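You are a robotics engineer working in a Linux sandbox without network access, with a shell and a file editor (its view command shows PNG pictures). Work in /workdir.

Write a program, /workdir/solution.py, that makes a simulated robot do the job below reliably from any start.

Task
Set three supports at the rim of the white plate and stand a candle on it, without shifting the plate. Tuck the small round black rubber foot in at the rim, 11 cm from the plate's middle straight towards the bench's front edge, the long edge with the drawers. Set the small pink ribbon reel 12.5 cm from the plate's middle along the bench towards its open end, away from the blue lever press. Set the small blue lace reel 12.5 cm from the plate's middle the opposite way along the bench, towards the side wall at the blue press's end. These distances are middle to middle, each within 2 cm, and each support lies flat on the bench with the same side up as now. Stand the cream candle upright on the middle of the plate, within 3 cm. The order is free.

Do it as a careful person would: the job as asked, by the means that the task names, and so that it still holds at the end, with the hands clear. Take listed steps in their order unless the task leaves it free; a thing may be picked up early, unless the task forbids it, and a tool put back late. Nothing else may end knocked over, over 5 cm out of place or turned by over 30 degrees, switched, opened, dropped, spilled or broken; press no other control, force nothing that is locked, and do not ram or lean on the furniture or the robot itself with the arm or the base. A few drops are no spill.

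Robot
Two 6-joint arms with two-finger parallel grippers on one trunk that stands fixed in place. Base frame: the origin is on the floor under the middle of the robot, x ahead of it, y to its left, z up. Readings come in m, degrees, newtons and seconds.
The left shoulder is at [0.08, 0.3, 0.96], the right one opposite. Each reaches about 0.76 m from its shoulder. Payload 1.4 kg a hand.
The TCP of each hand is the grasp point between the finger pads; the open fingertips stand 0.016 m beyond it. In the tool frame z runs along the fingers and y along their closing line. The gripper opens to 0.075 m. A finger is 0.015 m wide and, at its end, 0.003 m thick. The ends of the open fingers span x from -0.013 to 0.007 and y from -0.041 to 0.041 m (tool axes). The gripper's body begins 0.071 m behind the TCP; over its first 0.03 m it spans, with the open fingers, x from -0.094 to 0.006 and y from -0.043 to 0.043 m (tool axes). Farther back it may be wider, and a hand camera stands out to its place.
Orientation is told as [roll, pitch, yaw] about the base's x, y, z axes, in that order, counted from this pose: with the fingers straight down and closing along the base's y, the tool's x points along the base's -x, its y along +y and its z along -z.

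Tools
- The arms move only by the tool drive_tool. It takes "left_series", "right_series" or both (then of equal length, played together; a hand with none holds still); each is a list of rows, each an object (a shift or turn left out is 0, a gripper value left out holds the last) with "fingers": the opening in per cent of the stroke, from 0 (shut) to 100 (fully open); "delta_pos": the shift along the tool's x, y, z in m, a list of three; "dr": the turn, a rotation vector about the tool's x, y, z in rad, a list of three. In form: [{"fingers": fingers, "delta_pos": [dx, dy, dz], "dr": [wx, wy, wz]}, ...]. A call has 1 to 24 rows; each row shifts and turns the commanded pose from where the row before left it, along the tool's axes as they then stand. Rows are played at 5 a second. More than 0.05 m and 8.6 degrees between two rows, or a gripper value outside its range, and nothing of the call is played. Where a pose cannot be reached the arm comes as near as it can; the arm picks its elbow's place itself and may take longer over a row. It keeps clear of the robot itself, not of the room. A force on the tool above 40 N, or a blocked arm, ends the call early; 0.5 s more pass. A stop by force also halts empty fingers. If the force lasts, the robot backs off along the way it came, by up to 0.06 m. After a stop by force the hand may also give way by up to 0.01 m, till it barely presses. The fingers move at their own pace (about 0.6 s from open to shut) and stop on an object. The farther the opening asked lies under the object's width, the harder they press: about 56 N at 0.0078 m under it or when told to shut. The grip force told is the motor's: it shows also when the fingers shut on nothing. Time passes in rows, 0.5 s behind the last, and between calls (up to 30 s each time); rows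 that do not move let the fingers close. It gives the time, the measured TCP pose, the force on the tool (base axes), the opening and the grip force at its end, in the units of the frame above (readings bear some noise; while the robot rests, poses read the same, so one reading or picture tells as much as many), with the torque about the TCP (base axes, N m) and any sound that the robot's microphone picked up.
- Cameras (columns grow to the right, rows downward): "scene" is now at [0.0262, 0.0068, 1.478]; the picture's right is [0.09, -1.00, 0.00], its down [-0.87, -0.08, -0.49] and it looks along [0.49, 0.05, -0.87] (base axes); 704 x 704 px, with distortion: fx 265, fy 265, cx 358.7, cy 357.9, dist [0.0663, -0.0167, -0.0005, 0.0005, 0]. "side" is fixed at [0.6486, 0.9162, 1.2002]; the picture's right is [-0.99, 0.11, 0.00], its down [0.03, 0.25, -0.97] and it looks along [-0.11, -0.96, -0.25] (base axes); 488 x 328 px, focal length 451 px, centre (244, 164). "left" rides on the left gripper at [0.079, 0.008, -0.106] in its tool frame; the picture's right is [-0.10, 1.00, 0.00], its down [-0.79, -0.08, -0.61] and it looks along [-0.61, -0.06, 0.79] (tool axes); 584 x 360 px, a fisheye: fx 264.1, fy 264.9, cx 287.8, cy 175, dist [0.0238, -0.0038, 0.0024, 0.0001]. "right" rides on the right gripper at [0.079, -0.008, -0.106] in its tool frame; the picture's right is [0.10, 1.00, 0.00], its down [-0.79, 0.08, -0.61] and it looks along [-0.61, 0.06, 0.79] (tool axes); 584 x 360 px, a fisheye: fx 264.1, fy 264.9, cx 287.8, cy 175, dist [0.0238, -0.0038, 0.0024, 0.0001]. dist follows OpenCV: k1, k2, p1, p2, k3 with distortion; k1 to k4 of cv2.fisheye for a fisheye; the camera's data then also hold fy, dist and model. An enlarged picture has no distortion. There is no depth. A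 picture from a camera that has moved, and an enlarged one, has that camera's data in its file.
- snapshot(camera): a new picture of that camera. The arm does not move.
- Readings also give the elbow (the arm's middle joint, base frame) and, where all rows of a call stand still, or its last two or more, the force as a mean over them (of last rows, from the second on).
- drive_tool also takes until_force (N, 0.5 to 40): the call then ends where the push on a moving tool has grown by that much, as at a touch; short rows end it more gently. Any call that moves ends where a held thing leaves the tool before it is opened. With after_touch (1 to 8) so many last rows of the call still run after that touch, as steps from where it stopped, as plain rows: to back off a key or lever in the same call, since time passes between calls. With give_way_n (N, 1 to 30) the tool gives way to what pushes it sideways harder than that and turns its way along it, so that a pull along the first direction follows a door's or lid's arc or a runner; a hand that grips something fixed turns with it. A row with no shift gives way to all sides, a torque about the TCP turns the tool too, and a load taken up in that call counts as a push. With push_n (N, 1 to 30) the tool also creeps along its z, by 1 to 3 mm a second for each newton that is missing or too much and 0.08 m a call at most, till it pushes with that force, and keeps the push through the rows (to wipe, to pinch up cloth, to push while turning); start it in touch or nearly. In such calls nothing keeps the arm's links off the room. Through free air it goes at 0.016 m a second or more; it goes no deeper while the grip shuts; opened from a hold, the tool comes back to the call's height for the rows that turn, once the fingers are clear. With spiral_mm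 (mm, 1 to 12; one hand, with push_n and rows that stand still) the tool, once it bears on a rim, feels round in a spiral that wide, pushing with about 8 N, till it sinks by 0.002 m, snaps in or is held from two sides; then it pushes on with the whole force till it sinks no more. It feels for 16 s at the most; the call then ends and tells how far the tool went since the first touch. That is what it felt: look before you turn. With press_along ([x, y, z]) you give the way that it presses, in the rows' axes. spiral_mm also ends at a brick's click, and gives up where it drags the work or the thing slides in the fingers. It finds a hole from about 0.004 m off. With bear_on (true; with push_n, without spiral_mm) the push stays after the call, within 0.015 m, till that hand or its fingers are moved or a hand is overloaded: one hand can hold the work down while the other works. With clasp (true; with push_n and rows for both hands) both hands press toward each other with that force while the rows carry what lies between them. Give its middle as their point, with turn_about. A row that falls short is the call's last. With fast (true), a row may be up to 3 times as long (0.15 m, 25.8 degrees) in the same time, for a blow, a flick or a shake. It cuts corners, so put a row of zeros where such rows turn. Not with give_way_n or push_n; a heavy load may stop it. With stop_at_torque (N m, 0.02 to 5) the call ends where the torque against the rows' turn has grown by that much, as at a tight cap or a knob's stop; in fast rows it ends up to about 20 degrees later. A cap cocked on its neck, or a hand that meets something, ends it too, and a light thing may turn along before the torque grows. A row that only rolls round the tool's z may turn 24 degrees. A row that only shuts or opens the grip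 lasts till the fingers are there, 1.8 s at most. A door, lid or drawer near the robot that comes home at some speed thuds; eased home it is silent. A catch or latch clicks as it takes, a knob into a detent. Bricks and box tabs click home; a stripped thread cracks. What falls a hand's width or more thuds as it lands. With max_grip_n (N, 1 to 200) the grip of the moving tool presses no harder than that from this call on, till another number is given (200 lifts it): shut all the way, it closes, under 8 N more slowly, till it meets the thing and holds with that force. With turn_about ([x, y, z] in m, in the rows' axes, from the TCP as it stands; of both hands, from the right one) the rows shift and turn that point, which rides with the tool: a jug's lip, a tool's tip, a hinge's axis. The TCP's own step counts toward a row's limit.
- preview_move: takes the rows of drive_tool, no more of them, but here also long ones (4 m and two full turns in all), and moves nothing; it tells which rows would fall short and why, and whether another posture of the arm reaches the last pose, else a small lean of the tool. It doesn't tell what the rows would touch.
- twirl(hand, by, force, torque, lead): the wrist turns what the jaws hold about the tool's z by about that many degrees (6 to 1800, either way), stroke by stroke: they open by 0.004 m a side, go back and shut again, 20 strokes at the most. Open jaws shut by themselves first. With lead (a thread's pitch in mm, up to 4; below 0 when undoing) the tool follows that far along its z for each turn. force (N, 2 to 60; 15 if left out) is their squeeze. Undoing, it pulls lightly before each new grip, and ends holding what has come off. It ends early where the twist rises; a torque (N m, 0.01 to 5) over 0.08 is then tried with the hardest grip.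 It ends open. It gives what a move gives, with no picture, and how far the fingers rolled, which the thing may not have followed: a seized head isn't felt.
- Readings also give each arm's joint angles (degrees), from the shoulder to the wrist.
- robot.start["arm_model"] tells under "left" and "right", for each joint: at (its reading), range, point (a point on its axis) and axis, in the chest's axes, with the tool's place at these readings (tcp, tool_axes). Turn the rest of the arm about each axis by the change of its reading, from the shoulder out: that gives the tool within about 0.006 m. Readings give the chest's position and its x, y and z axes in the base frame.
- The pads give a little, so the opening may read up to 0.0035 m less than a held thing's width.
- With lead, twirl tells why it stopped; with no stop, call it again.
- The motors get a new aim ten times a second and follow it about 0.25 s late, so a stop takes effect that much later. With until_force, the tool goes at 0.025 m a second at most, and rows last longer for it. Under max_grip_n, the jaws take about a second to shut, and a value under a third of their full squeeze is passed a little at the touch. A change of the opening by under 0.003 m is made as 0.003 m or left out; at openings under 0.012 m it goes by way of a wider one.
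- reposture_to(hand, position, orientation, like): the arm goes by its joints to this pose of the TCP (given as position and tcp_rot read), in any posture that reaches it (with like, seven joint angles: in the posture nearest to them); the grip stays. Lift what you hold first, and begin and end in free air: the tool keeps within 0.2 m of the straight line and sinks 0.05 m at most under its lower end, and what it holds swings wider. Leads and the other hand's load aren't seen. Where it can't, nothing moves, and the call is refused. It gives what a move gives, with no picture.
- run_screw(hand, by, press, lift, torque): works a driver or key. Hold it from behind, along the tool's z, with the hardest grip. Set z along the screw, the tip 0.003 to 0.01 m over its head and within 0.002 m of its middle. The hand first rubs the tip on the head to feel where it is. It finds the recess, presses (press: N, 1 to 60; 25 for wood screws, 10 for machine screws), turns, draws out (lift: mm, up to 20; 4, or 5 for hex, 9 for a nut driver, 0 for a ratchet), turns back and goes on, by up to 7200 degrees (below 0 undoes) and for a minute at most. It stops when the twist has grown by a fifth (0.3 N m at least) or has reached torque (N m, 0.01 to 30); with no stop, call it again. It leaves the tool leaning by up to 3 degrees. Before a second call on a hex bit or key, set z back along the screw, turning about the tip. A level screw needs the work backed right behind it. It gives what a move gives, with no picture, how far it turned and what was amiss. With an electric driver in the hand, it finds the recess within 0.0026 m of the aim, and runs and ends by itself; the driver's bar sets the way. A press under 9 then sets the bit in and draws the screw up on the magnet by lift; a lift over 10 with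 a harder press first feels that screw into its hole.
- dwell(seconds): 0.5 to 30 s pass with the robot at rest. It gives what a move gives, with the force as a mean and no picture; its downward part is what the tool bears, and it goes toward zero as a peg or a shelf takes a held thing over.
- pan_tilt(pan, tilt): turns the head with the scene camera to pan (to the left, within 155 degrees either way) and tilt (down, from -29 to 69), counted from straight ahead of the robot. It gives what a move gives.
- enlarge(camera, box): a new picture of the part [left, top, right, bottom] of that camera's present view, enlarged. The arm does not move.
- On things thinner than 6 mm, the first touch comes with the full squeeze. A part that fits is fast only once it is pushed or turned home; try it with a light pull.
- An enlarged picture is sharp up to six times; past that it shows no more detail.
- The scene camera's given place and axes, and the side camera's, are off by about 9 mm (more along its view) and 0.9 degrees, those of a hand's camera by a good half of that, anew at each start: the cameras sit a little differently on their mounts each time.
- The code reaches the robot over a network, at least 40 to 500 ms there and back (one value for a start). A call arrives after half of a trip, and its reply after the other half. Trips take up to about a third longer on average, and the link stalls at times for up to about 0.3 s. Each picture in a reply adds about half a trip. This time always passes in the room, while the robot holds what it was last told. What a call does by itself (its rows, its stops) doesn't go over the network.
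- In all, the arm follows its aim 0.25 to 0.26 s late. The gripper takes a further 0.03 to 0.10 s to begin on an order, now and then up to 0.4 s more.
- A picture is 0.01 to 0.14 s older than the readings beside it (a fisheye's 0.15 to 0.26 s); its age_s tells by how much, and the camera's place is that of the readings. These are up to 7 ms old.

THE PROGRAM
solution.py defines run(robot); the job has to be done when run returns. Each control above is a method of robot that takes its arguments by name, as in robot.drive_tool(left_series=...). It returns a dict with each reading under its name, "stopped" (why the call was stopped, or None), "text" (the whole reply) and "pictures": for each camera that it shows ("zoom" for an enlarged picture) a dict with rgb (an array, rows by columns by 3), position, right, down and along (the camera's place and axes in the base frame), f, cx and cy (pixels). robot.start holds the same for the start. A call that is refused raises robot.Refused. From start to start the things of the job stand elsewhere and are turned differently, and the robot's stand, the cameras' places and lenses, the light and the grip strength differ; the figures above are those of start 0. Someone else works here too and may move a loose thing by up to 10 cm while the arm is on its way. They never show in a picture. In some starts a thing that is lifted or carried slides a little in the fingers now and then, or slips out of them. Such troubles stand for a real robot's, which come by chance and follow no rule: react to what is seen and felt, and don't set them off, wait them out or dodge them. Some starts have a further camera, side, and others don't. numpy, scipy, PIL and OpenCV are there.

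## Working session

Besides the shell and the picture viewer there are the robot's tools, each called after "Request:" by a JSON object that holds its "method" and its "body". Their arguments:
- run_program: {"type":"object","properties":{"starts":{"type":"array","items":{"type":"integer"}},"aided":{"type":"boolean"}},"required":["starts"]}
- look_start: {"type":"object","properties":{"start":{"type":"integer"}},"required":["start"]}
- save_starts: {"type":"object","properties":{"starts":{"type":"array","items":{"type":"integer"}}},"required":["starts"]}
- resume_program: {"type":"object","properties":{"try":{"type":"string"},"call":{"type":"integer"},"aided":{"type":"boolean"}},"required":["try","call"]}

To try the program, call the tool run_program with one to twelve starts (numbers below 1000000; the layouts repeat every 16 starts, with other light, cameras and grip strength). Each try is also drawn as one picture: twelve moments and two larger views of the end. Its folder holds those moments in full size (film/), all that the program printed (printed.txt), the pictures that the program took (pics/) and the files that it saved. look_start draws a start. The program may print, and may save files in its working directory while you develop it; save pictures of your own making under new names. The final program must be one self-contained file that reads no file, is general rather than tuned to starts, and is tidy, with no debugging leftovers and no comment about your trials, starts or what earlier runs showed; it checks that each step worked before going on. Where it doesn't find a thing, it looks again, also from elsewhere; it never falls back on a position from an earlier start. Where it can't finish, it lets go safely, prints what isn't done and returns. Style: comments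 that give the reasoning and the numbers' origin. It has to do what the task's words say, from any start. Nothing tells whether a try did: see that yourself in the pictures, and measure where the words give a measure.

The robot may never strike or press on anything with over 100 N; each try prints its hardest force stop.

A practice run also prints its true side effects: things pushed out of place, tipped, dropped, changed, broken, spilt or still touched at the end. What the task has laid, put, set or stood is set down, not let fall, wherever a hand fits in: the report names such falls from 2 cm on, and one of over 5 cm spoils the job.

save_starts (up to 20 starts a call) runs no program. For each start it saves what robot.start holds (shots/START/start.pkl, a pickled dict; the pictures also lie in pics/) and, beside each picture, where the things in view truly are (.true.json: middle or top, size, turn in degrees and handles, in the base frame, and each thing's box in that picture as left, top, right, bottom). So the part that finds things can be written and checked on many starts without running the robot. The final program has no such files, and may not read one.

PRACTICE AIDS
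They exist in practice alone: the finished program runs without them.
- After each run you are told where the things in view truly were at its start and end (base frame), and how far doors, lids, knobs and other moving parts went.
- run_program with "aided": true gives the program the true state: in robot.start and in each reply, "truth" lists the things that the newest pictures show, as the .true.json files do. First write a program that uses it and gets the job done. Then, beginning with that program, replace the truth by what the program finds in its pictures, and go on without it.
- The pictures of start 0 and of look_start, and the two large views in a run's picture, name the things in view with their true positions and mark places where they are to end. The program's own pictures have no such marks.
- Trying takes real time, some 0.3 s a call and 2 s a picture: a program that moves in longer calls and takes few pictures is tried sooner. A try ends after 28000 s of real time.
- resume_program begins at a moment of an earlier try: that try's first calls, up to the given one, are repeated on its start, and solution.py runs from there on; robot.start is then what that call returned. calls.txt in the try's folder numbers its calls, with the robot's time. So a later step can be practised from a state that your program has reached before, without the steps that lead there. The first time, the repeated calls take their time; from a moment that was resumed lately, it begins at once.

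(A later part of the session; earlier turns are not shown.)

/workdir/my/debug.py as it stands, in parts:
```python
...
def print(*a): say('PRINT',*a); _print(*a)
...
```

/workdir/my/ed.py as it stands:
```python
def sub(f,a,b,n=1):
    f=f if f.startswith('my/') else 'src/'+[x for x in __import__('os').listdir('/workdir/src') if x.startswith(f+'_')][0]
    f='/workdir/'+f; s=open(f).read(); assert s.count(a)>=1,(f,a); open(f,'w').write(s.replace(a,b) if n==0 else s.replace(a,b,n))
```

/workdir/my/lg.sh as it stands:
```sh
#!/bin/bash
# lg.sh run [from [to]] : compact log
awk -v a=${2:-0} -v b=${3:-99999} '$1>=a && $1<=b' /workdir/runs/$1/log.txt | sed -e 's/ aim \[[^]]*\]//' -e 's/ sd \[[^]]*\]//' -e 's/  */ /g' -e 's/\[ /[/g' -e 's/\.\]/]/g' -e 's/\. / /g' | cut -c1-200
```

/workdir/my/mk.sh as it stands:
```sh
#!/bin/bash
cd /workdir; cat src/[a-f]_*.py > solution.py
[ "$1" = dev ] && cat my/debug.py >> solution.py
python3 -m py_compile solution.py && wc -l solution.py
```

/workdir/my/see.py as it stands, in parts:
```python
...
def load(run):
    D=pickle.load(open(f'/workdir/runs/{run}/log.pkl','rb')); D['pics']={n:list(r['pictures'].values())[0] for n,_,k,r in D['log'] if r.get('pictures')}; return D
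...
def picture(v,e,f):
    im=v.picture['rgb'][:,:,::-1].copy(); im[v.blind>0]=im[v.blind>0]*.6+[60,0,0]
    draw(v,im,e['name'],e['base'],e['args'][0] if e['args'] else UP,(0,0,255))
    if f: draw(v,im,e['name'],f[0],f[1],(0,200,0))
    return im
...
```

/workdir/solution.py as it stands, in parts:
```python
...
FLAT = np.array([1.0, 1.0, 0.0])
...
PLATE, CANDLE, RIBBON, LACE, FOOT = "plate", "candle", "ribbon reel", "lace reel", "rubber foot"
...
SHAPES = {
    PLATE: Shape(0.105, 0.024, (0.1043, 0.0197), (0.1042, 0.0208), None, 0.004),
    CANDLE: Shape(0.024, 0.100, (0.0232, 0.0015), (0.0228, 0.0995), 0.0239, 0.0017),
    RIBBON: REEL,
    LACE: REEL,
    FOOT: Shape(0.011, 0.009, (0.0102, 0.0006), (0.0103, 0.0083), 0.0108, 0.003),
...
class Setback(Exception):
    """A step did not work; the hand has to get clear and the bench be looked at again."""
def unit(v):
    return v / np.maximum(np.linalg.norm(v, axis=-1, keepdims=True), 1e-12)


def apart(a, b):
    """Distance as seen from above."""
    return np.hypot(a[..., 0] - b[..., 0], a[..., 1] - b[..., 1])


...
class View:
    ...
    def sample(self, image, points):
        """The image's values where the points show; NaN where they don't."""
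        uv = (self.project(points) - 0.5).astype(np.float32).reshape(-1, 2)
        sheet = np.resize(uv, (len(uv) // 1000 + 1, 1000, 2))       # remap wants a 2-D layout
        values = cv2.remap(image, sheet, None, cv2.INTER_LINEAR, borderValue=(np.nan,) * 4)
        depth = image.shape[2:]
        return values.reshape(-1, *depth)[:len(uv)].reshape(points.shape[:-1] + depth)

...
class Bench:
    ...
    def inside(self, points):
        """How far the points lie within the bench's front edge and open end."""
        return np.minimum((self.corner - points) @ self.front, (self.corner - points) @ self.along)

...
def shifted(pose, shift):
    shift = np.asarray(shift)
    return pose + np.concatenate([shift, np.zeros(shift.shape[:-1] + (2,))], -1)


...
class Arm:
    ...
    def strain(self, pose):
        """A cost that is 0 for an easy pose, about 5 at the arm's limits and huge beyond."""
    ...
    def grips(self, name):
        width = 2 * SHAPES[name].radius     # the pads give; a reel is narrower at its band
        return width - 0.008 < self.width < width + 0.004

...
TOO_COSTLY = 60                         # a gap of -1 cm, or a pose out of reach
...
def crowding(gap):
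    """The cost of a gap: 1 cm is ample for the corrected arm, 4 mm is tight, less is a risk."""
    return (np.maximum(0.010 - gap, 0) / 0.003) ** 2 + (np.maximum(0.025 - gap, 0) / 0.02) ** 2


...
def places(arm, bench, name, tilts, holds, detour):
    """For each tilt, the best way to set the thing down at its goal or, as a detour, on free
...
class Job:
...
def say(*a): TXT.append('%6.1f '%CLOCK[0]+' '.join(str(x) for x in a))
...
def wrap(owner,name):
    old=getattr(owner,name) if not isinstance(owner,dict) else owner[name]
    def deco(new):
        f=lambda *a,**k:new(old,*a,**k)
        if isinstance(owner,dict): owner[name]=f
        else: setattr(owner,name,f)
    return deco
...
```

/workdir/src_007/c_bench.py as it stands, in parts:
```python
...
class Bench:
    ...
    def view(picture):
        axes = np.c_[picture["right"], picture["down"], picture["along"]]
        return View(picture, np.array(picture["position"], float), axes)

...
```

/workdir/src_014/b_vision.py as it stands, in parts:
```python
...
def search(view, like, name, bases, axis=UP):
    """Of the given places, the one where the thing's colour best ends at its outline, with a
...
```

```bash
cd /workdir && my/lg.sh 015_start30 190 258 | cut -c1-190
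```

```text
 191.7 #154 mv l [270 580 1040] [50 20] err [-2.4 -3.4 4.2] [-0 -0.3 -0.5] F [-4.4, -5.4, -5.4] w 38.5 st 0.0
 193.0 #159 SURVEY [630 5] ang 0.5 cand [1 2] ribb [-2 7] lace [-162 -193] rubb [16 -344]
 193.0 PLAN lace reel 17.3 right ('pick 11.2', array([-74., 50]), 0.043) ('end 5.5', np.float64(65.0)) 0.2s
 201.4 #161 mv r [553 -180 1013] [65 44] err [2.8 -3.7 4.7] [-1 -0.2 -0.6] F [-9.5, 0.7, -3.7] w 42.9 st 0.0
 201.4 #162 see plate OK score 0.86 seen 1.00 agree 0.93 d [1 8 -0.2] lean [0.7 -0.9]
 201.4 cor plate True miss [-1 -8 0.2] [-0.9 -0.7] err [-4.7 10.6 -6.8] dq [0.3 0.7 0.2 1.9 -1.3 -3.4] sh [1.4 5.9 1.7]
 206.5 #163 mv r [390 -256 1012] [-74 50] err [-4.3 2.4 -3.2] [-0.2 -0.5 0.5] F [-3.2, -2.6, -2.3] w 42.9 st 19.3
 208.5 #164 mv r [449 -248 930] [-74 50] err [-1.9 0.2 -0.8] [-0 -0.2 0.1] F [-5.7, -2.5, -0.4] w 42.9 st 0.0
 208.5 #165 see lace reel OK score 0.98 seen 1.00 agree 1.00 d [-2.8 -4.3 -1.5] lean [-0.6 2 ]
 208.5 cor lace reel True miss [2.8 4.3 1.5] [2 0.6] err [-7.9 10.4 -4.8] dq [0.5 0.7 -0.2 2 -1.2 -3.1] sh [2.3 7.5 1.3]
 210.6 #166 mv r [459 -281 901] [-74 50] err [3.2 1.4 2.4] [0.3 -0.3 -0 ] F [3.9, 4.3, 1.0] w 42.9 st 0.0
 211.6 #167 mv r [459 -281 901] [-74 50] err [0.2 -0.2 -2.1] [0.1 0.3 -0.1] F [0.4, 1.9, -0.5] w 42.9 st 0.0
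 211.6 #168 see lace reel OK score 0.90 seen 1.00 agree 0.98 d [1.5 -4.5 -1.9] lean [0.4 -1.9]
 211.6 cor lace reel True miss [-1.5 4.5 1.9] [-1.9 -0.4] err [-8.4 13.7 -4.4] dq [0.3 0.7 -0.2 2 -1.2 -3.1] sh [1.2 11.3 1.5]
 213.6 #169 mv r [466 -307 879] [-74 50] err [2.5 2.4 4.2] [0 -0.9 -0.1] F [-0.3, 1.6, 1.3] w 42.9 st 0.0
 214.6 #170 mv r [466 -307 879] [-74 50] err [0.5 -0.6 0.4] [-0.1 -0.2 0.2] F [-0.7, -0.3, -0.3] w 42.9 st 0.0
 214.6 #171 see lace reel OK score 0.92 seen 1.00 agree 0.98 d [0.3 -1.8 -1.2] lean [2 -2.2]
 214.6 cor lace reel True miss [-0.3 1.8 1.2] [-2.2 -2 ] err [-8.3 15.2 -4.5] dq [0.3 0.6 -0.2 1.9 -1.1 -2.9] sh [0.7 12.6 1.7]
 218.6 #173 mv nudge 6 dz 0.5 off [-0.5 -0.4 0.5] Fz -0.5 w 30.3
 219.6 #174 mv nudge 6 dz 3.4 off [-2.6 -1.2 3.9] Fz -1.9 w 30.3
 220.6 #175 mv nudge 6 dz 6.0 off [-0.4 -0.7 9.9] Fz -2.7 w 30.3
 220.6 ROUTE hold [9.8 0 16 ] end [0 -4 0] [65 50] h 0.030 len 0.24/0.24 5
 221.9 #176 mv r [463 -309 908] [-74 50] err [0.8 -0.2 -2.4] [-0 0 0.1] F [0.0, 1.9, -2.4] w 30.3 st 0.0
 221.9 #177 pm False 0.91
 225.1 #178 mv r [502 -267 908] [-39 50] err [1.4 -0.4 2.5] [0.1 0.2 -0.9] F [4.1, 1.2, -0.4] w 30.3 st 0.0
 225.1 #179 pm False 0.91
 228.6 #180 mv r [542 -225 908] [-4 50] err [-1 1.8 4.5] [0.5 0 0.6] F [-6.4, -0.3, 0.7] w 30.3 st 0.0
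 229.5 #181 mv r [542 -225 908] [-4 50] err [-0.9 0.4 -0.8] [0.1 0.5 0.3] F [-6.9, -1.3, 1.0] w 30.3 st 0.0
 229.5 #182 pm False 0.90
 233.0 #183 mv r [584 -184 908] [30 50] err [1.1 1 2.9] [0.2 -0.7 -0.5] F [-1.5, 0.8, 0.0] w 30.3 st 0.0
 233.0 #184 pm False 0.91
 236.4 #185 mv r [628 -142 908] [65 50] err [2.3 -1.6 0.7] [-0.2 -0.2 -0.1] F [-14.7, -0.3, -2.2] w 30.3 st 0.3
 236.4 #186 pm False 0.91
 236.4 DOWN cost 7.5 open 0.048 hold [9.8 0 16 ]
 238.5 #187 mv r [628 -130 886] [65 50] err [2.2 -1.6 4.6] [0.2 -0.1 0.5] F [7.2, -0.4, 2.3] w 30.3 st 0.0
 239.5 #188 mv r [628 -130 886] [65 50] err [-1.5 -1.2 -6.6] [0.2 1.1 -0 ] F [3.9, -1.2, 0.2] w 30.3 st 0.0
 240.5 #189 mv r [628 -130 886] [65 50] err [0.1 -0.4 -5.8] [0 0.2 0 ] F [13.1, 0.6, 1.2] w 30.3 st 0.0
 241.4 #190 mv nudge -2 dz -0.6 off [0.3 0 1.6] Fz 1.0 w 30.3
 242.4 #191 mv nudge -2 dz -0.0 off [0.3 0.1 1.6] Fz 0.6 w 30.3
 243.4 #192 mv nudge -2 dz -0.4 off [0.8 0.4 1.1] Fz 1.9 w 30.3
 244.4 #193 mv nudge -2 dz -0.2 off [0.4 0.5 0.9] Fz 2.5 w 30.3
 245.3 #194 mv nudge 3 dz 0.5 off [-0.1 0.2 0.5] Fz 0.9 w 30.3
 248.1 #196 mv nudge 6 dz -0.9 off [-4.4 0.6 -0.9] Fz -1.9 w 47.4
 249.1 #197 mv nudge 6 dz 23.0 off [3.9 1.3 22.2] Fz 0.5 w 47.4
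 251.0 #198 mv r [602 -185 934] [65 50] err [0.1 -1.6 -20.8] [-0.8 2 -0.1] F [7.0, 0.1, -1.5] w 47.4 st 0.0
 255.7 #199 mv r [270 -580 1040] [-50 20] err [-2.4 4.7 13.4] [-1.5 -0.6 0.6] F [1.0, -1.5, 1.1] w 47.4 st 0.0
 256.9 #204 SURVEY [630 5] ang 0.5 cand [1 2] ribb [-2 7] lace [-0 -13] rubb [16 -344]
 256.9 PLAN rubber foot 8.0 right ('pick 0.4', array([-29., 41]), 0.049) ('end 7.5', np.float64(2.0)) 0.3s
```

```bash
cd /workdir && grep -l "left the tool" runs/*/log.txt; for r in $(grep -l "left the tool" runs/*/log.txt | cut -d/ -f2 | grep -v '^014'); do echo "== $r"; my/lg.sh $r | grep -B14 -A1 "left the tool" | grep -E 'ROUTE|mv [lr] |nudge|!!' | cut -c1-120 | tail -8; my/lg.sh $r | grep SURVEY | head -2 | cut -c1-110; done
```

```text
runs/009_start15/log.txt
runs/012_start9/log.txt
runs/013_start16/log.txt
== 009_start15
 58.8 #47 mv r [454 141 979] [39 71] err [2 0.8 6.2] [0.7 -0.7 0.1] F [0.5, 0.4, 2.3] w 75.0 st 0.0
 59.5 #48 mv r [454 141 979] [39 71] err [0.7 -0.2 0.9] [0.1 -0.2 0 ] F [-1.9, -1.9, 1.4] w 75.0 st 0.0
 61.4 #50 mv r [498 176 959] [39 71] err [-3.3 1.1 -2.3] [-0.4 0.2 -0.2] F [-7.0, -8.0, -1.0] w 75.0 st 0.0
 62.1 #51 mv r [498 176 959] [39 71] err [-0.5 0.4 0.2] [-0.2 -0.1 -0.3] F [-2.0, -1.2, 0.5] w 75.0 st 0.0
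 63.8 #53 mv r [535 206 943] [39 71] err [0 0.4 0.3] [0 0.1 -0.1] F [-7.7, -8.0, -0.8] w 75.0 st 0.5
 66.9 ROUTE hold [76.9 0 28.1] end [0 0 0] [16 71] h 0.040 len 0.36/0.36 5
 68.2 #56 mv r [536 207 982] [39 71] err [-2.4 -2.8 -17.3] [-2.3 1.9 0.1] F [-7.9, -8.6, -4.4] w 47.5 st 2.8
 69.8 !! 57 drive_tool stopped in row 2 (right hand): the held thing left the tool; the commanded pose is now the measur
 9.8 #9 SURVEY [621 -139] ang -0.0 cand [-84 347] e[1 0.2] ribb [-150 138] e[1.7 0.3] lace [-260 77] e[2 -0.6]
 81.2 #67 SURVEY [624 -139] ang -0.0 cand [-89 342] e[0.4 -0.2] ribb [-150 137] e[1.9 -0.6] lace [-260 77] e[1
== 012_start9
 68.1 #59 mv nudge 6 dz 0.6 off [-0.3 0.3 0.6] Fz -3.0 w 46.2
 69.1 #60 mv nudge 6 dz 0.7 off [-1.6 -1.3 1.3] Fz -3.7 w 46.2
 69.9 #61 mv nudge 6 dz 0.7 off [-2.9 -0.2 2 ] Fz -4.2 w 46.2
 70.7 #62 mv nudge 6 dz 1.7 off [-3.9 0.1 3.7] Fz -5.7 w 46.2
 71.4 #63 mv nudge 6 dz 7.3 off [0 0.6 11.1] Fz -4.5 w 46.2
 71.4 ROUTE hold [62.4 0 40.6] end [0 0 0] [-37 59] h 0.040 len 0.42/0.42 7
 72.5 #64 mv l [516 312 974] [-6 59] err [2.8 -0.7 -0.5] [-0.2 0 -0.2] F [5.3, 0.5, -3.0] w 46.2 st 0.0
 75.7 !! 67 drive_tool stopped in row 5 (left hand): the held thing left the tool; the commanded pose is now the measure
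 9.9 #9 SURVEY [592 -101] ang 0.5 cand [-69 413] e[-1.1 1 ] ribb [-207 142] e[0.3 -0.3] lace [-148 30] e[3.3 -
 85.2 #78 SURVEY [594 -102] ang 0.5 cand [-61 346] e[-0.8 0.4] ribb [-207 141] e[-0.1 -0.7] lace [-148 29] e[3
== 013_start16
 103.3 #69 mv l [540 345 952] [4 46] err [-0.6 3.8 -5.8] [-0.1 0.9 0.7] F [8.5, 2.4, -0.6] w 47.2 st 0.0
 104.5 #70 mv l [540 345 952] [4 46] err [-0.2 0.1 -2.6] [-0.2 0.3 -0.2] F [9.0, 0.8, -0.2] w 47.2 st 0.0
 104.5 ROUTE hold [58.4 -0.9 43.9] end [0 0 0] [-24 52] h 0.040 len 0.32/0.32 5
 107.3 #73 mv l [532 345 973] [4 52] err [1.1 -0.4 3.4] [0.2 0.1 -0.2] F [3.1, 0.2, -1.8] w 47.2 st 0.0
 110.9 #76 mv l [560 269 973] [-3 52] err [-3.8 0.3 2.8] [0.2 -0.8 -0.4] F [-4.9, 1.2, -2.9] w 47.2 st 0.0
 112.1 #77 mv l [560 269 973] [-3 52] err [1.2 -0.3 2.3] [-0.1 -0.5 -0.3] F [-1.7, 0.7, -2.3] w 47.2 st 0.0
 115.6 !! 80 drive_tool stopped in row 6 (left hand): the held thing left the tool; the commanded pose is now the measur
 11.7 #9 SURVEY [641 44] ang 0.5 cand [-87 373] e[0.3 1.7] ribb [-181 176] e[0.9 1.3] lace [-170 -18] e[3.5 -1
 128.1 #91 SURVEY [642 44] ang 0.5 cand [-67 195] e[1.1 0.4] ribb [-181 176] e[0.7 0.6] lace [-169 -18] e[3.9 
```

```bash
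cd /workdir && grep -c detour runs/01[1-5]*/log.txt | grep -v ':0'; for s in 1 8 2 4; do grep SURVEY runs/014_start$s/log.txt | tail -1 | cut -c1-80; done
python3 - <<'E'
import re,glob,numpy as np
Z=[]
for f in glob.glob('runs/01[235]_*/log.txt'):
    on=False;last=None
    for l in open(f):
        if 'ROUTE' in l: on='h 0.040' in l or 'h 0.050' in l; first=True; last=None
        if 'DOWN' in l or 'CLEAR' in l: on=False
        m=re.search(r'mv [lr] \[([^]]*)\].*?err \[([^]]*)\].* w ([\d.]+)',l)
        if on and m and float(m[3])>44:
            p=np.array(m[1].split(),float); e=np.array(m[2].split(),float)
            if last is not None and np.hypot(*(p-last)[:2])>30: Z.append(e[2])
            last=p
Z=np.array(Z);print(len(Z),np.percentile(Z,[0,2,10,50,90,100]))
E
```

```text
 114.8 #81 SURVEY [599.  -4.] ang -0.0 cand None ribb [-100.  272.] e[3.2 1.2] l
 128.6 #91 SURVEY [654. -33.] ang -0.5 cand None ribb [-85. 182.] e[4.5 0.4] lac
 129.5 #89 SURVEY [637. -42.] ang -0.0 cand None ribb [-219.  201.] e[3.8 1.5] l
  98.3 #80 SURVEY [555. -88.] ang -0.0 cand None ribb [-26. 311.] e[-0.8 -1.5] l
117 [-4.5   -2.376 -0.8    0.8    5.58  11.5  ]
```

```bash
cd /workdir && python3 - <<'E'
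import pickle
for run in ('009_start15','012_start9','013_start16'):
    D=pickle.load(open(f'runs/{run}/log.pkl','rb'))
    for n,fn,k,r in D['log']:
        if r.get('stopped'): print(run,n,r['stopped'][:260],r['left_width'],r['right_width'],r['left_grip_force'],r['right_grip_force'])
E
my/lg.sh 013_start16 114 124 | cut -c1-150; my/lg.sh 013_start16 | grep -E 'insp|ROUTE' | head -8 | cut -c1-130; cat my/ed.py
```

```text
009_start15 57 stopped in row 2 (right hand): the held thing left the tool; the commanded pose is now the measured one 0.0745 0.0192 0.2 0.0
012_start9 67 stopped in row 5 (left hand): the held thing left the tool; the commanded pose is now the measured one 0.0186 0.075 0.0 0.2
013_start16 80 stopped in row 6 (left hand): the held thing left the tool; the commanded pose is now the measured one 0.0274 0.075 0.0 0.1
 115.6 !! 80 drive_tool stopped in row 6 (left hand): the held thing left the tool; the commanded pose is now the measured one []
 115.6 PRINT Setback: stopped in row 6 (left hand): the held thing left the tool; the commanded pose is now the measured one.
 115.6 CLEAR
 118.5 #82 mv nudge 6 dz 2.0 off [-0.5 -0.5 2 ] Fz -1.6 w 39.4
 119.7 #83 mv nudge 6 dz 7.1 off [1.1 -0 9.1] Fz -2.0 w 39.4
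 121.6 #84 mv l [545 214 1031] [-9 54] err [4.1 -0.5 1.2] [-0.2 -0.2 -0.2] F [4.9, -0.8, 1.0] w 39.4 st 0.0
 122.8 #85 mv l [549 214 1032] [-9 54] err [-1.5 0.2 -0.7] [-0.1 0.1 0.1] F [4.3, 0.6, 1.9] w 39.4 st 0.0
 93.0 ROUTE hold [58.5 -0 43.9] end [0 0 0] [-24 53] h 0.040 len 0.39/0.39 5
 95.6 #63 insp seen 0.67 agree 1.00 d [1.5 -2.4 1.1] [1.6 -7.5 -2.2] SLID
 95.6 ROUTE hold [57.1 -2.7 43.9] end [-175.5 72.7 -5 ] [-24 46] h 0.020 len 0.31/0.31 5
 99.8 #67 insp seen 0.67 agree 1.00 d [-0.6 0.9 -0.3] [1.3 2 -1.4] 
 104.5 #71 insp seen 0.68 agree 1.00 d [-1.1 1.8 -1 ] [0.3 5.9 -0.4] SLID
 104.5 ROUTE hold [58.4 -0.9 43.9] end [0 0 0] [-24 52] h 0.040 len 0.32/0.32 5
 107.3 #74 insp seen 0.68 agree 0.99 d [-0.5 0.1 -0.2] [0.3 0.8 -0.4] 
 112.1 #78 insp seen 0.68 agree 1.00 d [-0.8 0.7 -0.1] [0.3 1.3 -0.3] 
def sub(f,a,b,n=1):
    f=f if f.startswith('my/') else 'src/'+[x for x in __import__('os').listdir('/workdir/src') if x.startswith(f+'_')][0]
    f='/workdir/'+f; s=open(f).read(); assert s.count(a)>=1,(f,a); open(f,'w').write(s.replace(a,b) if n==0 else s.replace(a,b,n))
```

```bash
cd /workdir && PYTHONPATH=my python3 - <<'E'
from ed import sub
sub('b','''        self.axes = np.c_[picture["right"], picture["down"], picture["along"]] if axes is None else axes
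''','''        given_axes = np.c_[picture["right"], picture["down"], picture["along"]]
        self.axes = given_axes if axes is None else axes
''')
sub('b','''            rough = np.linalg.norm(np.diff(view.sample(view.colour, line), 2, axis=1), axis=-1) > 0.1
            keep = ~rough.any(1) & ~(view.sample(view.red, line) > 0.2).any(1)
''','''            roughness = np.linalg.norm(np.diff(view.sample(view.colour, line), 2, axis=1), axis=-1)
            keep = ~((roughness > 0.1).any(1) | (view.sample(view.red, line) > 0.2).any(1))
''')
sub('e','''    name, hold, _ = grip
    if name != CANDLE:      # come down a little wide of the rim
        end = shifted(end, 0.012 * unit((end[:3] - bench.at[PLATE]) * FLAT))
''','''    name, hold, plate = grip.name, grip.hold, bench.at[PLATE]
    if name != CANDLE:      # come down a little wide of the rim
        end = shifted(end, 0.012 * unit((end[:3] - plate) * FLAT))
''')
sub('e','''    best = np.inf, None
    for height''','''    routes = []
    for height''')
sub('e','''            cost = (np.mean(crowding(gap - 0.004)) * (length + 0.1) / 0.04      # it trails on the move
                    + arm.strain(pose).max() + length / 0.03 + height / 0.015
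                    + (max(height - 0.04, 0) / 0.008) ** 2
                    + 50 * np.mean(bench.inside(path[:, :3]) < 0.02))
            if cost < best[0]:
                stops = int(length / 2 / 0.1) + 1       # a look every 10 cm or less
                best = cost, [*np.linspace(first, via, stops, endpoint=False),
                              *np.linspace(via, last, stops + 1)]
    return best[1]
''','''            # On the move the hand trails by some 4 mm, and a fall of over 5 cm spoils the job.
            cost = (np.mean(crowding(gap - 0.004)) * (length + 0.1) / 0.04
                    + height / 0.015 + (max(height - 0.04, 0) / 0.008) ** 2
                    + length / 0.03 + arm.strain(pose).max()
                    + 50 * np.mean(bench.inside(path[:, :3]) < 0.02))
            routes.append((cost, first, via, last))
    _, first, via, last = min(routes, key=lambda route: route[0])
    # A pause for a look every 10 cm or less, but none over the rim, where nothing could stand.
    count = int(apart(first, via) / 0.1) + 2
    onward = np.linspace(via, last, count)[1:-1]
    clear = apart(onward, plate) > SHAPES[PLATE].radius + SHAPES[name].radius
    return [*np.linspace(first, via, count), *onward[clear], last]
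''')
sub('e','''def plan_route(''','''def place_for(arm, bench, grip, detour):
    """Where to set down what the hand holds: as planned or, failing that, on a detour."""
    for elsewhere in (detour, True):
        end = places(arm, bench, grip.name, np.r_[grip.tilt], grip.hold[None], elsewhere)[0]
        if end.cost < TOO_COSTLY:
            return end
    raise Setback(f"there is no room to set the {grip.name} down")


def plan_route(''')
sub('f','''            for _ in range(6):
                for detour in (plan.detour, True):
                    end = places(arm, bench, grip.name, np.r_[grip.tilt], grip.hold[None], detour)[0]
                    if end.cost < TOO_COSTLY:
                        break
                else:
                    break
''','''            for _ in range(10):
                end = place_for(arm, bench, grip, plan.detour)
''')
sub('f','''        except Setback:
            if not arm.grips(grip.name):
                raise
''','''        except Setback as setback:
            if not arm.grips(grip.name):
                raise
            print(f"Setback: {setback}; putting the {grip.name} back.")
''')
sub('f','''        """The things not seen well within their tolerance; 4 mm of it is kept for the map's error."""''','''        """The things not seen within their tolerance, less 4 mm for the map's own error."""''')
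E
cat > my/force.py <<'E'

# ---- tests of the rare paths
FORCE=dict(hidden=0,back=set(),detour=set())
@wrap(Bench,'find')
def _(old,s,name,views):
    if len(views)==3 and name in HIDE and name not in FORCE['back']|FORCE['detour'] and FORCE.get('h'+name,0)<1 and FORCE.get('round',0)>=HIDE[name]:
        FORCE['h'+name]=1; say('HIDDEN',name); return
    old(s,name,views)
    if len(views)==1: say('SCOUT',name,s.at.get(name), FORCE.get('last',{}).get(name))
@wrap(Bench,'survey')
def _(old,s,*a):
    FORCE.setdefault('last',{}).update(s.at); old(s,*a); FORCE['round']=FORCE.get('round',0)+1
@wrap(Job,'carry')
def _(old,s,plan,grip):
    FORCE['n']=0; FORCE['name']=plan.name; return old(s,plan,grip)
@wrap(Bench,'plate_moved')
def _(old,s):
    FORCE['n']+=1
    if FORCE['name'] in BACK and FORCE['name'] not in FORCE['back'] and FORCE['n']==3:
        FORCE['back'].add(FORCE['name']); raise Setback('forced')
    return old(s)
@wrap(G,'places')
def _(old,arm,b,name,tilts,holds,detour):
    r=old(arm,b,name,tilts,holds,detour)
    if name in DETOUR and name not in FORCE['detour']:
        if not detour: r=[c._replace(cost=np.inf) for c in r]
        elif len(tilts)==1: FORCE['detour'].add(name)
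    return r
Job.ROUNDS=12
E
my/mk.sh dev; echo 'HIDE={LACE:3,FOOT:4,RIBBON:5}; BACK=[CANDLE]; DETOUR=[RIBBON]' >> solution.py; cat my/force.py >> solution.py; python3 -c "import solution"; awk 'length>100{print FILENAME": "FNR": "length}' src/*.py
```

```text
1251 solution.py
```

Request:
{"method": "run_program", "body": {"starts": [0,3,12,14], "aided": true}}

```text
start 0: the program ran to its end; ended at 451 s after 368 calls; force stops 0; side effects: none; picture: runs/016_start0/film.png
truly, at the start (base frame, m): rubber foot middle [0.575, -0.382, 0.864], turned 122.0 degrees; bench front edge top [0.505, -0.282, 0.86], turned -90.0 degrees; ribbon reel middle [0.468, 0.344, 0.87], turned 111.0 degrees; bench top top [0.905, -0.282, 0.86], turned -90.0 degrees; lace reel middle [0.479, -0.097, 0.87], turned 155.0 degrees; candle middle [0.564, 0.415, 0.91], turned 48.0 degrees; plate middle [0.651, 0.044, 0.872], turned -90.0 degrees; battery tester test button middle [0.488, -0.519, 0.877], slid to -0.0 (shut 0.0, open 0.002); battery tester middle [0.503, -0.499, 0.902], turned -90.0 degrees; battery tester contact arm middle [0.518, -0.464, 0.956], turned to 95.0 degrees (shut 0.0, open 95.0); laundry soap bar middle [0.46, -0.359, 0.877], turned -90.0 degrees; left bench drawer middle [0.572, 0.224, 0.721], slid to 0.0 (shut 0.0, open 0.328); checked tea towel middle [0.522, -0.802, 0.861], its own corners [[0.399, -0.676, 0.861], [0.395, -0.915, 0.861], [0.636, -0.922, 0.861], [0.641, -0.683, 0.861]], 100% lying open; rolled socks middle [0.686, -0.57, 0.883]; middle bench drawer middle [0.572, -0.282, 0.722], slid to 0.0 (shut 0.0, open 0.328); rechargeable battery middle [0.708, -0.44, 0.871], turned -174.0 degrees
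truly, at the end (base frame, m): rubber foot middle [0.531, 0.04, 0.864], turned 166.0 degrees; bench front edge top [0.505, -0.282, 0.86], turned -90.0 degrees; ribbon reel middle [0.652, 0.178, 0.87], turned 47.0 degrees; bench top top [0.905, -0.282, 0.86], turned -90.0 degrees; lace reel middle [0.653, -0.089, 0.87], turned 164.0 degrees; candle middle [0.649, 0.047, 0.915], turned 12.0 degrees; plate middle [0.651, 0.044, 0.872], turned -90.0 degrees; battery tester test button middle [0.488, -0.519, 0.877], slid to -0.0 (shut 0.0, open 0.002); battery tester contact arm middle [0.518, -0.464, 0.956], turned to 95.0 degrees (shut 0.0, open 95.0); battery tester middle [0.503, -0.499, 0.902], turned -90.0 degrees; laundry soap bar middle [0.46, -0.359, 0.877], turned -90.0 degrees; checked tea towel middle [0.522, -0.802, 0.861], its own corners [[0.399, -0.676, 0.861], [0.395, -0.915, 0.861], [0.636, -0.922, 0.861], [0.641, -0.683, 0.861]], 100% lying open; curtain rings drawer middle [0.07, -0.984, 1.019], slid to 0.0 (shut 0.0, open 0.117); thimbles drawer middle [0.07, -0.984, 1.103], slid to 0.0 (shut 0.0, open 0.117); grey thread drawer middle [0.07, -0.984, 1.187], slid to 0.0 (shut 0.0, open 0.117)
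truly, parts that move: battery tester test button slides from 0 (shut) to 2 (open) mm: -0 at the start, -0 to -0 on the way, -0 at the end; battery tester contact arm turns from 0 (shut) to 95 (open) degrees: 95 at the start, 95 to 95 on the way, 95 at the end; left bench drawer slides from 0 (shut) to 328 (open) mm: 0 at the start, 0 to 0 on the way, 0 at the end; middle bench drawer slides from 0 (shut) to 328 (open) mm: 0 at the start, 0 to 0 on the way, 0 at the end; right bench drawer slides from 0 (shut) to 328 (open) mm: 0 at the start, 0 to 0 on the way, 0 at the end; thimbles drawer slides from 0 (shut) to 117 (open) mm: 0 at the start, 0 to 0 on the way, 0 at the end; grey thread drawer slides from 0 (shut) to 117 (open) mm: 0 at the start, 0 to 0 on the way, 0 at the end; kitchen scale tare button slides from 0 (shut) to 2 (open) mm: -0 at the start, -0 to -0 on the way, -0 at the end
Setback: forced; putting the candle back.

start 3: the program ran to its end; ended at 560 s after 448 calls; force stops 0; side effects: none; picture: runs/016_start3/film.png
truly, at the start (base frame, m): rubber foot middle [0.564, -0.333, 0.864], turned 141.0 degrees; bench front edge top [0.505, -0.182, 0.86], turned -90.0 degrees; ribbon reel middle [0.412, 0.37, 0.87], turned -99.0 degrees; bench top top [0.905, -0.182, 0.86], turned -90.0 degrees; lace reel middle [0.495, -0.118, 0.87], turned 23.0 degrees; candle middle [0.484, 0.456, 0.91], turned 158.0 degrees; plate middle [0.677, 0.104, 0.872], turned -90.0 degrees; battery tester middle [0.503, -0.495, 0.902], turned -90.0 degrees; laundry soap bar middle [0.46, -0.355, 0.877], turned -90.0 degrees; battery tester contact arm middle [0.518, -0.46, 0.956], turned to 95.0 degrees (shut 0.0, open 95.0); left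 bench drawer middle [0.572, 0.324, 0.721], slid to 0.0 (shut 0.0, open 0.328); checked tea towel middle [0.522, -0.702, 0.861], its own corners [[0.399, -0.576, 0.861], [0.395, -0.815, 0.861], [0.636, -0.822, 0.861], [0.641, -0.583, 0.861]], 100% lying open; rolled socks middle [0.686, -0.47, 0.883]; right bench drawer middle [0.572, -0.689, 0.721], slid to 0.0 (shut 0.0, open 0.328); press stud middle [0.69, -0.608, 0.866], turned -90.0 degrees; press stud middle [0.697, -0.64, 0.866], turned -90.0 degrees
truly, at the end (base frame, m): rubber foot middle [0.556, 0.103, 0.864], turned -133.0 degrees; bench front edge top [0.505, -0.182, 0.86], turned -90.0 degrees; ribbon reel middle [0.679, 0.244, 0.87], turned -121.0 degrees; bench top top [0.905, -0.182, 0.86], turned -90.0 degrees; lace reel middle [0.677, -0.026, 0.87], turned 24.0 degrees; candle middle [0.678, 0.103, 0.915], turned 121.0 degrees; plate middle [0.677, 0.104, 0.872], turned -90.0 degrees; battery tester test button middle [0.488, -0.515, 0.877], slid to -0.0 (shut 0.0, open 0.002); battery tester contact arm middle [0.518, -0.46, 0.956], turned to 95.0 degrees (shut 0.0, open 95.0); battery tester middle [0.503, -0.495, 0.902], turned -90.0 degrees; laundry soap bar middle [0.46, -0.355, 0.877], turned -90.0 degrees; checked tea towel middle [0.522, -0.702, 0.861], its own corners [[0.399, -0.576, 0.861], [0.395, -0.815, 0.861], [0.636, -0.822, 0.861], [0.641, -0.583, 0.861]], 100% lying open; curtain rings drawer middle [0.07, -0.884, 1.019], slid to 0.0 (shut 0.0, open 0.117); thimbles drawer middle [0.07, -0.884, 1.103], slid to 0.0 (shut 0.0, open 0.117); grey thread drawer middle [0.07, -0.884, 1.187], slid to 0.0 (shut 0.0, open 0.117); toggles drawer middle [-0.03, -0.884, 1.019], slid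 to 0.0 (shut 0.0, open 0.117)
truly, parts that move: battery tester contact arm turns from 0 (shut) to 95 (open) degrees: 95 at the start, 95 to 95 on the way, 95 at the end; left bench drawer slides from 0 (shut) to 328 (open) mm: 0 at the start, 0 to 0 on the way, 0 at the end; right bench drawer slides from 0 (shut) to 328 (open) mm: 0 at the start, 0 to 0 on the way, 0 at the end; battery tester test button slides from 0 (shut) to 2 (open) mm: -0 at the start, -0 to -0 on the way, -0 at the end; middle bench drawer slides from 0 (shut) to 328 (open) mm: 0 at the start, 0 to 0 on the way, 0 at the end; wind-up lantern power switch slides from 0 (shut) to 12 (open) mm: -0 at the start, -0 to -0 on the way, -0 at the end; kitchen scale tare button slides from 0 (shut) to 2 (open) mm: -0 at the start, -0 to -0 on the way, -0 at the end; curtain rings drawer slides from 0 (shut) to 117 (open) mm: 0 at the start, 0 to 0 on the way, 0 at the end
Setback: forced; putting the candle back.
Setback: stopped in row 7 (left hand): the held thing left the tool; the commanded pose is now the measured one.

start 12: the program ran to its end; ended at 468 s after 383 calls; force stops 0; side effects: none; picture: runs/016_start12/film.png
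truly, at the start (base frame, m): rubber foot middle [0.547, -0.267, 0.864], turned 38.0 degrees; bench front edge top [0.505, -0.332, 0.86], turned -90.0 degrees; ribbon reel middle [0.55, 0.136, 0.87], turned 121.0 degrees; bench top top [0.905, -0.332, 0.86], turned -90.0 degrees; lace reel middle [0.483, -0.384, 0.87], turned -4.0 degrees; candle middle [0.547, 0.339, 0.91], turned -106.0 degrees; plate middle [0.666, -0.109, 0.872], turned -90.0 degrees; laundry soap bar middle [0.432, -0.47, 0.877], turned -90.0 degrees; battery tester test button middle [0.46, -0.63, 0.877], slid to -0.0 (shut 0.0, open 0.002); battery tester middle [0.475, -0.61, 0.902], turned -90.0 degrees; battery tester contact arm middle [0.49, -0.575, 0.956], turned to 95.0 degrees (shut 0.0, open 95.0); left bench drawer middle [0.572, 0.174, 0.721], slid to 0.0 (shut 0.0, open 0.328); checked tea towel middle [0.522, -0.852, 0.861], its own corners [[0.399, -0.726, 0.861], [0.395, -0.965, 0.861], [0.636, -0.972, 0.861], [0.641, -0.733, 0.861]], 100% lying open; middle bench drawer middle [0.572, -0.332, 0.722], slid to 0.0 (shut 0.0, open 0.328); rolled socks middle [0.686, -0.62, 0.883]; rechargeable battery middle [0.708, -0.49, 0.871], turned -174.0 degrees
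truly, at the end (base frame, m): rubber foot middle [0.544, -0.108, 0.864], turned 32.0 degrees; bench front edge top [0.505, -0.332, 0.86], turned -90.0 degrees; ribbon reel middle [0.669, 0.029, 0.87], turned 114.0 degrees; bench top top [0.905, -0.332, 0.86], turned -90.0 degrees; lace reel middle [0.666, -0.247, 0.87], turned 67.0 degrees; candle middle [0.666, -0.109, 0.915], turned -162.0 degrees; plate middle [0.666, -0.109, 0.872], turned -90.0 degrees; battery tester contact arm middle [0.49, -0.575, 0.956], turned to 95.0 degrees (shut 0.0, open 95.0); battery tester test button middle [0.46, -0.63, 0.877], slid to -0.0 (shut 0.0, open 0.002); battery tester middle [0.475, -0.61, 0.902], turned -90.0 degrees; laundry soap bar middle [0.432, -0.47, 0.877], turned -90.0 degrees; checked tea towel middle [0.522, -0.852, 0.861], its own corners [[0.399, -0.726, 0.861], [0.395, -0.965, 0.861], [0.636, -0.972, 0.861], [0.641, -0.733, 0.861]], 100% lying open; rolled socks middle [0.686, -0.62, 0.883]
truly, parts that move: battery tester test button slides from 0 (shut) to 2 (open) mm: -0 at the start, -0 to -0 on the way, -0 at the end; battery tester contact arm turns from 0 (shut) to 95 (open) degrees: 95 at the start, 95 to 95 on the way, 95 at the end; left bench drawer slides from 0 (shut) to 328 (open) mm: 0 at the start, 0 to 0 on the way, 0 at the end; middle bench drawer slides from 0 (shut) to 328 (open) mm: 0 at the start, 0 to 0 on the way, 0 at the end; right bench drawer slides from 0 (shut) to 328 (open) mm: 0 at the start, 0 to 0 on the way, 0 at the end; kitchen scale tare button slides from 0 (shut) to 2 (open) mm: -0 at the start, -0 to -0 on the way, -0 at the end; clothes peg jaw turns from 0 (shut) to 17 (open) degrees: -0 at the start, -0 to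 -0 on the way, -0 at the end; clothes peg jaw turns from 0 (shut) to 17 (open) degrees: -0 at the start, -0 to -0 on the way, -0 at the end
Setback: forced; putting the candle back.

start 14: the program ran to its end; ended at 433 s after 390 calls; force stops 0; side effects: none; picture: runs/016_start14/film.png
truly, at the start (base frame, m): rubber foot middle [0.542, -0.352, 0.864], turned 88.0 degrees; bench front edge top [0.455, -0.332, 0.86], turned -90.0 degrees; ribbon reel middle [0.45, 0.26, 0.87], turned 111.0 degrees; bench top top [0.855, -0.332, 0.86], turned -90.0 degrees; lace reel middle [0.474, -0.325, 0.87], turned -117.0 degrees; candle middle [0.504, 0.433, 0.91], turned 147.0 degrees; plate middle [0.639, -0.007, 0.872], turned -90.0 degrees; laundry soap bar middle [0.41, -0.35, 0.877], turned -90.0 degrees; battery tester contact arm middle [0.468, -0.455, 0.956], turned to 95.0 degrees (shut 0.0, open 95.0); left bench drawer middle [0.522, 0.174, 0.721], slid to 0.0 (shut 0.0, open 0.328); battery tester test button middle [0.438, -0.51, 0.877], slid to -0.0 (shut 0.0, open 0.002); battery tester middle [0.453, -0.49, 0.902], turned -90.0 degrees; middle bench drawer middle [0.522, -0.332, 0.722], slid to 0.0 (shut 0.0, open 0.328); rechargeable battery middle [0.663, -0.406, 0.871], turned 17.0 degrees; rechargeable battery middle [0.676, -0.448, 0.871], turned -76.0 degrees; rechargeable battery middle [0.658, -0.49, 0.871], turned -174.0 degrees
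truly, at the end (base frame, m): rubber foot middle [0.517, -0.011, 0.864], turned 120.0 degrees; bench front edge top [0.455, -0.332, 0.86], turned -90.0 degrees; ribbon reel middle [0.636, 0.128, 0.87], turned 69.0 degrees; bench top top [0.855, -0.332, 0.86], turned -90.0 degrees; lace reel middle [0.64, -0.139, 0.87], turned 18.0 degrees; candle middle [0.638, -0.003, 0.915], turned 107.0 degrees; plate middle [0.639, -0.007, 0.872], turned -90.0 degrees; battery tester test button middle [0.438, -0.51, 0.877], slid to -0.0 (shut 0.0, open 0.002); battery tester contact arm middle [0.468, -0.455, 0.956], turned to 95.0 degrees (shut 0.0, open 95.0); battery tester middle [0.453, -0.49, 0.902], turned -90.0 degrees; laundry soap bar middle [0.408, -0.353, 0.877], turned -89.0 degrees; checked tea towel middle [0.472, -0.852, 0.861], its own corners [[0.349, -0.726, 0.861], [0.345, -0.965, 0.861], [0.586, -0.972, 0.861], [0.591, -0.733, 0.861]], 100% lying open; rolled socks middle [0.636, -0.62, 0.883]; rechargeable battery middle [0.658, -0.49, 0.871], turned -174.0 degrees; press stud middle [0.64, -0.758, 0.866], turned -90.0 degrees; rechargeable battery middle [0.676, -0.448, 0.871], turned -76.0 degrees
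truly, parts that move: battery tester contact arm turns from 0 (shut) to 95 (open) degrees: 95 at the start, 95 to 95 on the way, 95 at the end; left bench drawer slides from 0 (shut) to 328 (open) mm: 0 at the start, 0 to 0 on the way, 0 at the end; battery tester test button slides from 0 (shut) to 2 (open) mm: -0 at the start, -0 to -0 on the way, -0 at the end; middle bench drawer slides from 0 (shut) to 328 (open) mm: 0 at the start, 0 to 0 on the way, 0 at the end; kitchen scale tare button slides from 0 (shut) to 2 (open) mm: -0 at the start, -0 to -0 on the way, -0 at the end; wind-up lantern power switch slides from 0 (shut) to 12 (open) mm: -0 at the start, -0 to -0 on the way, -0 at the end; clothes peg jaw turns from 0 (shut) to 17 (open) degrees: -0 at the start, -0 to -0 on the way, -0 at the end
Setback: forced; putting the candle back.
```

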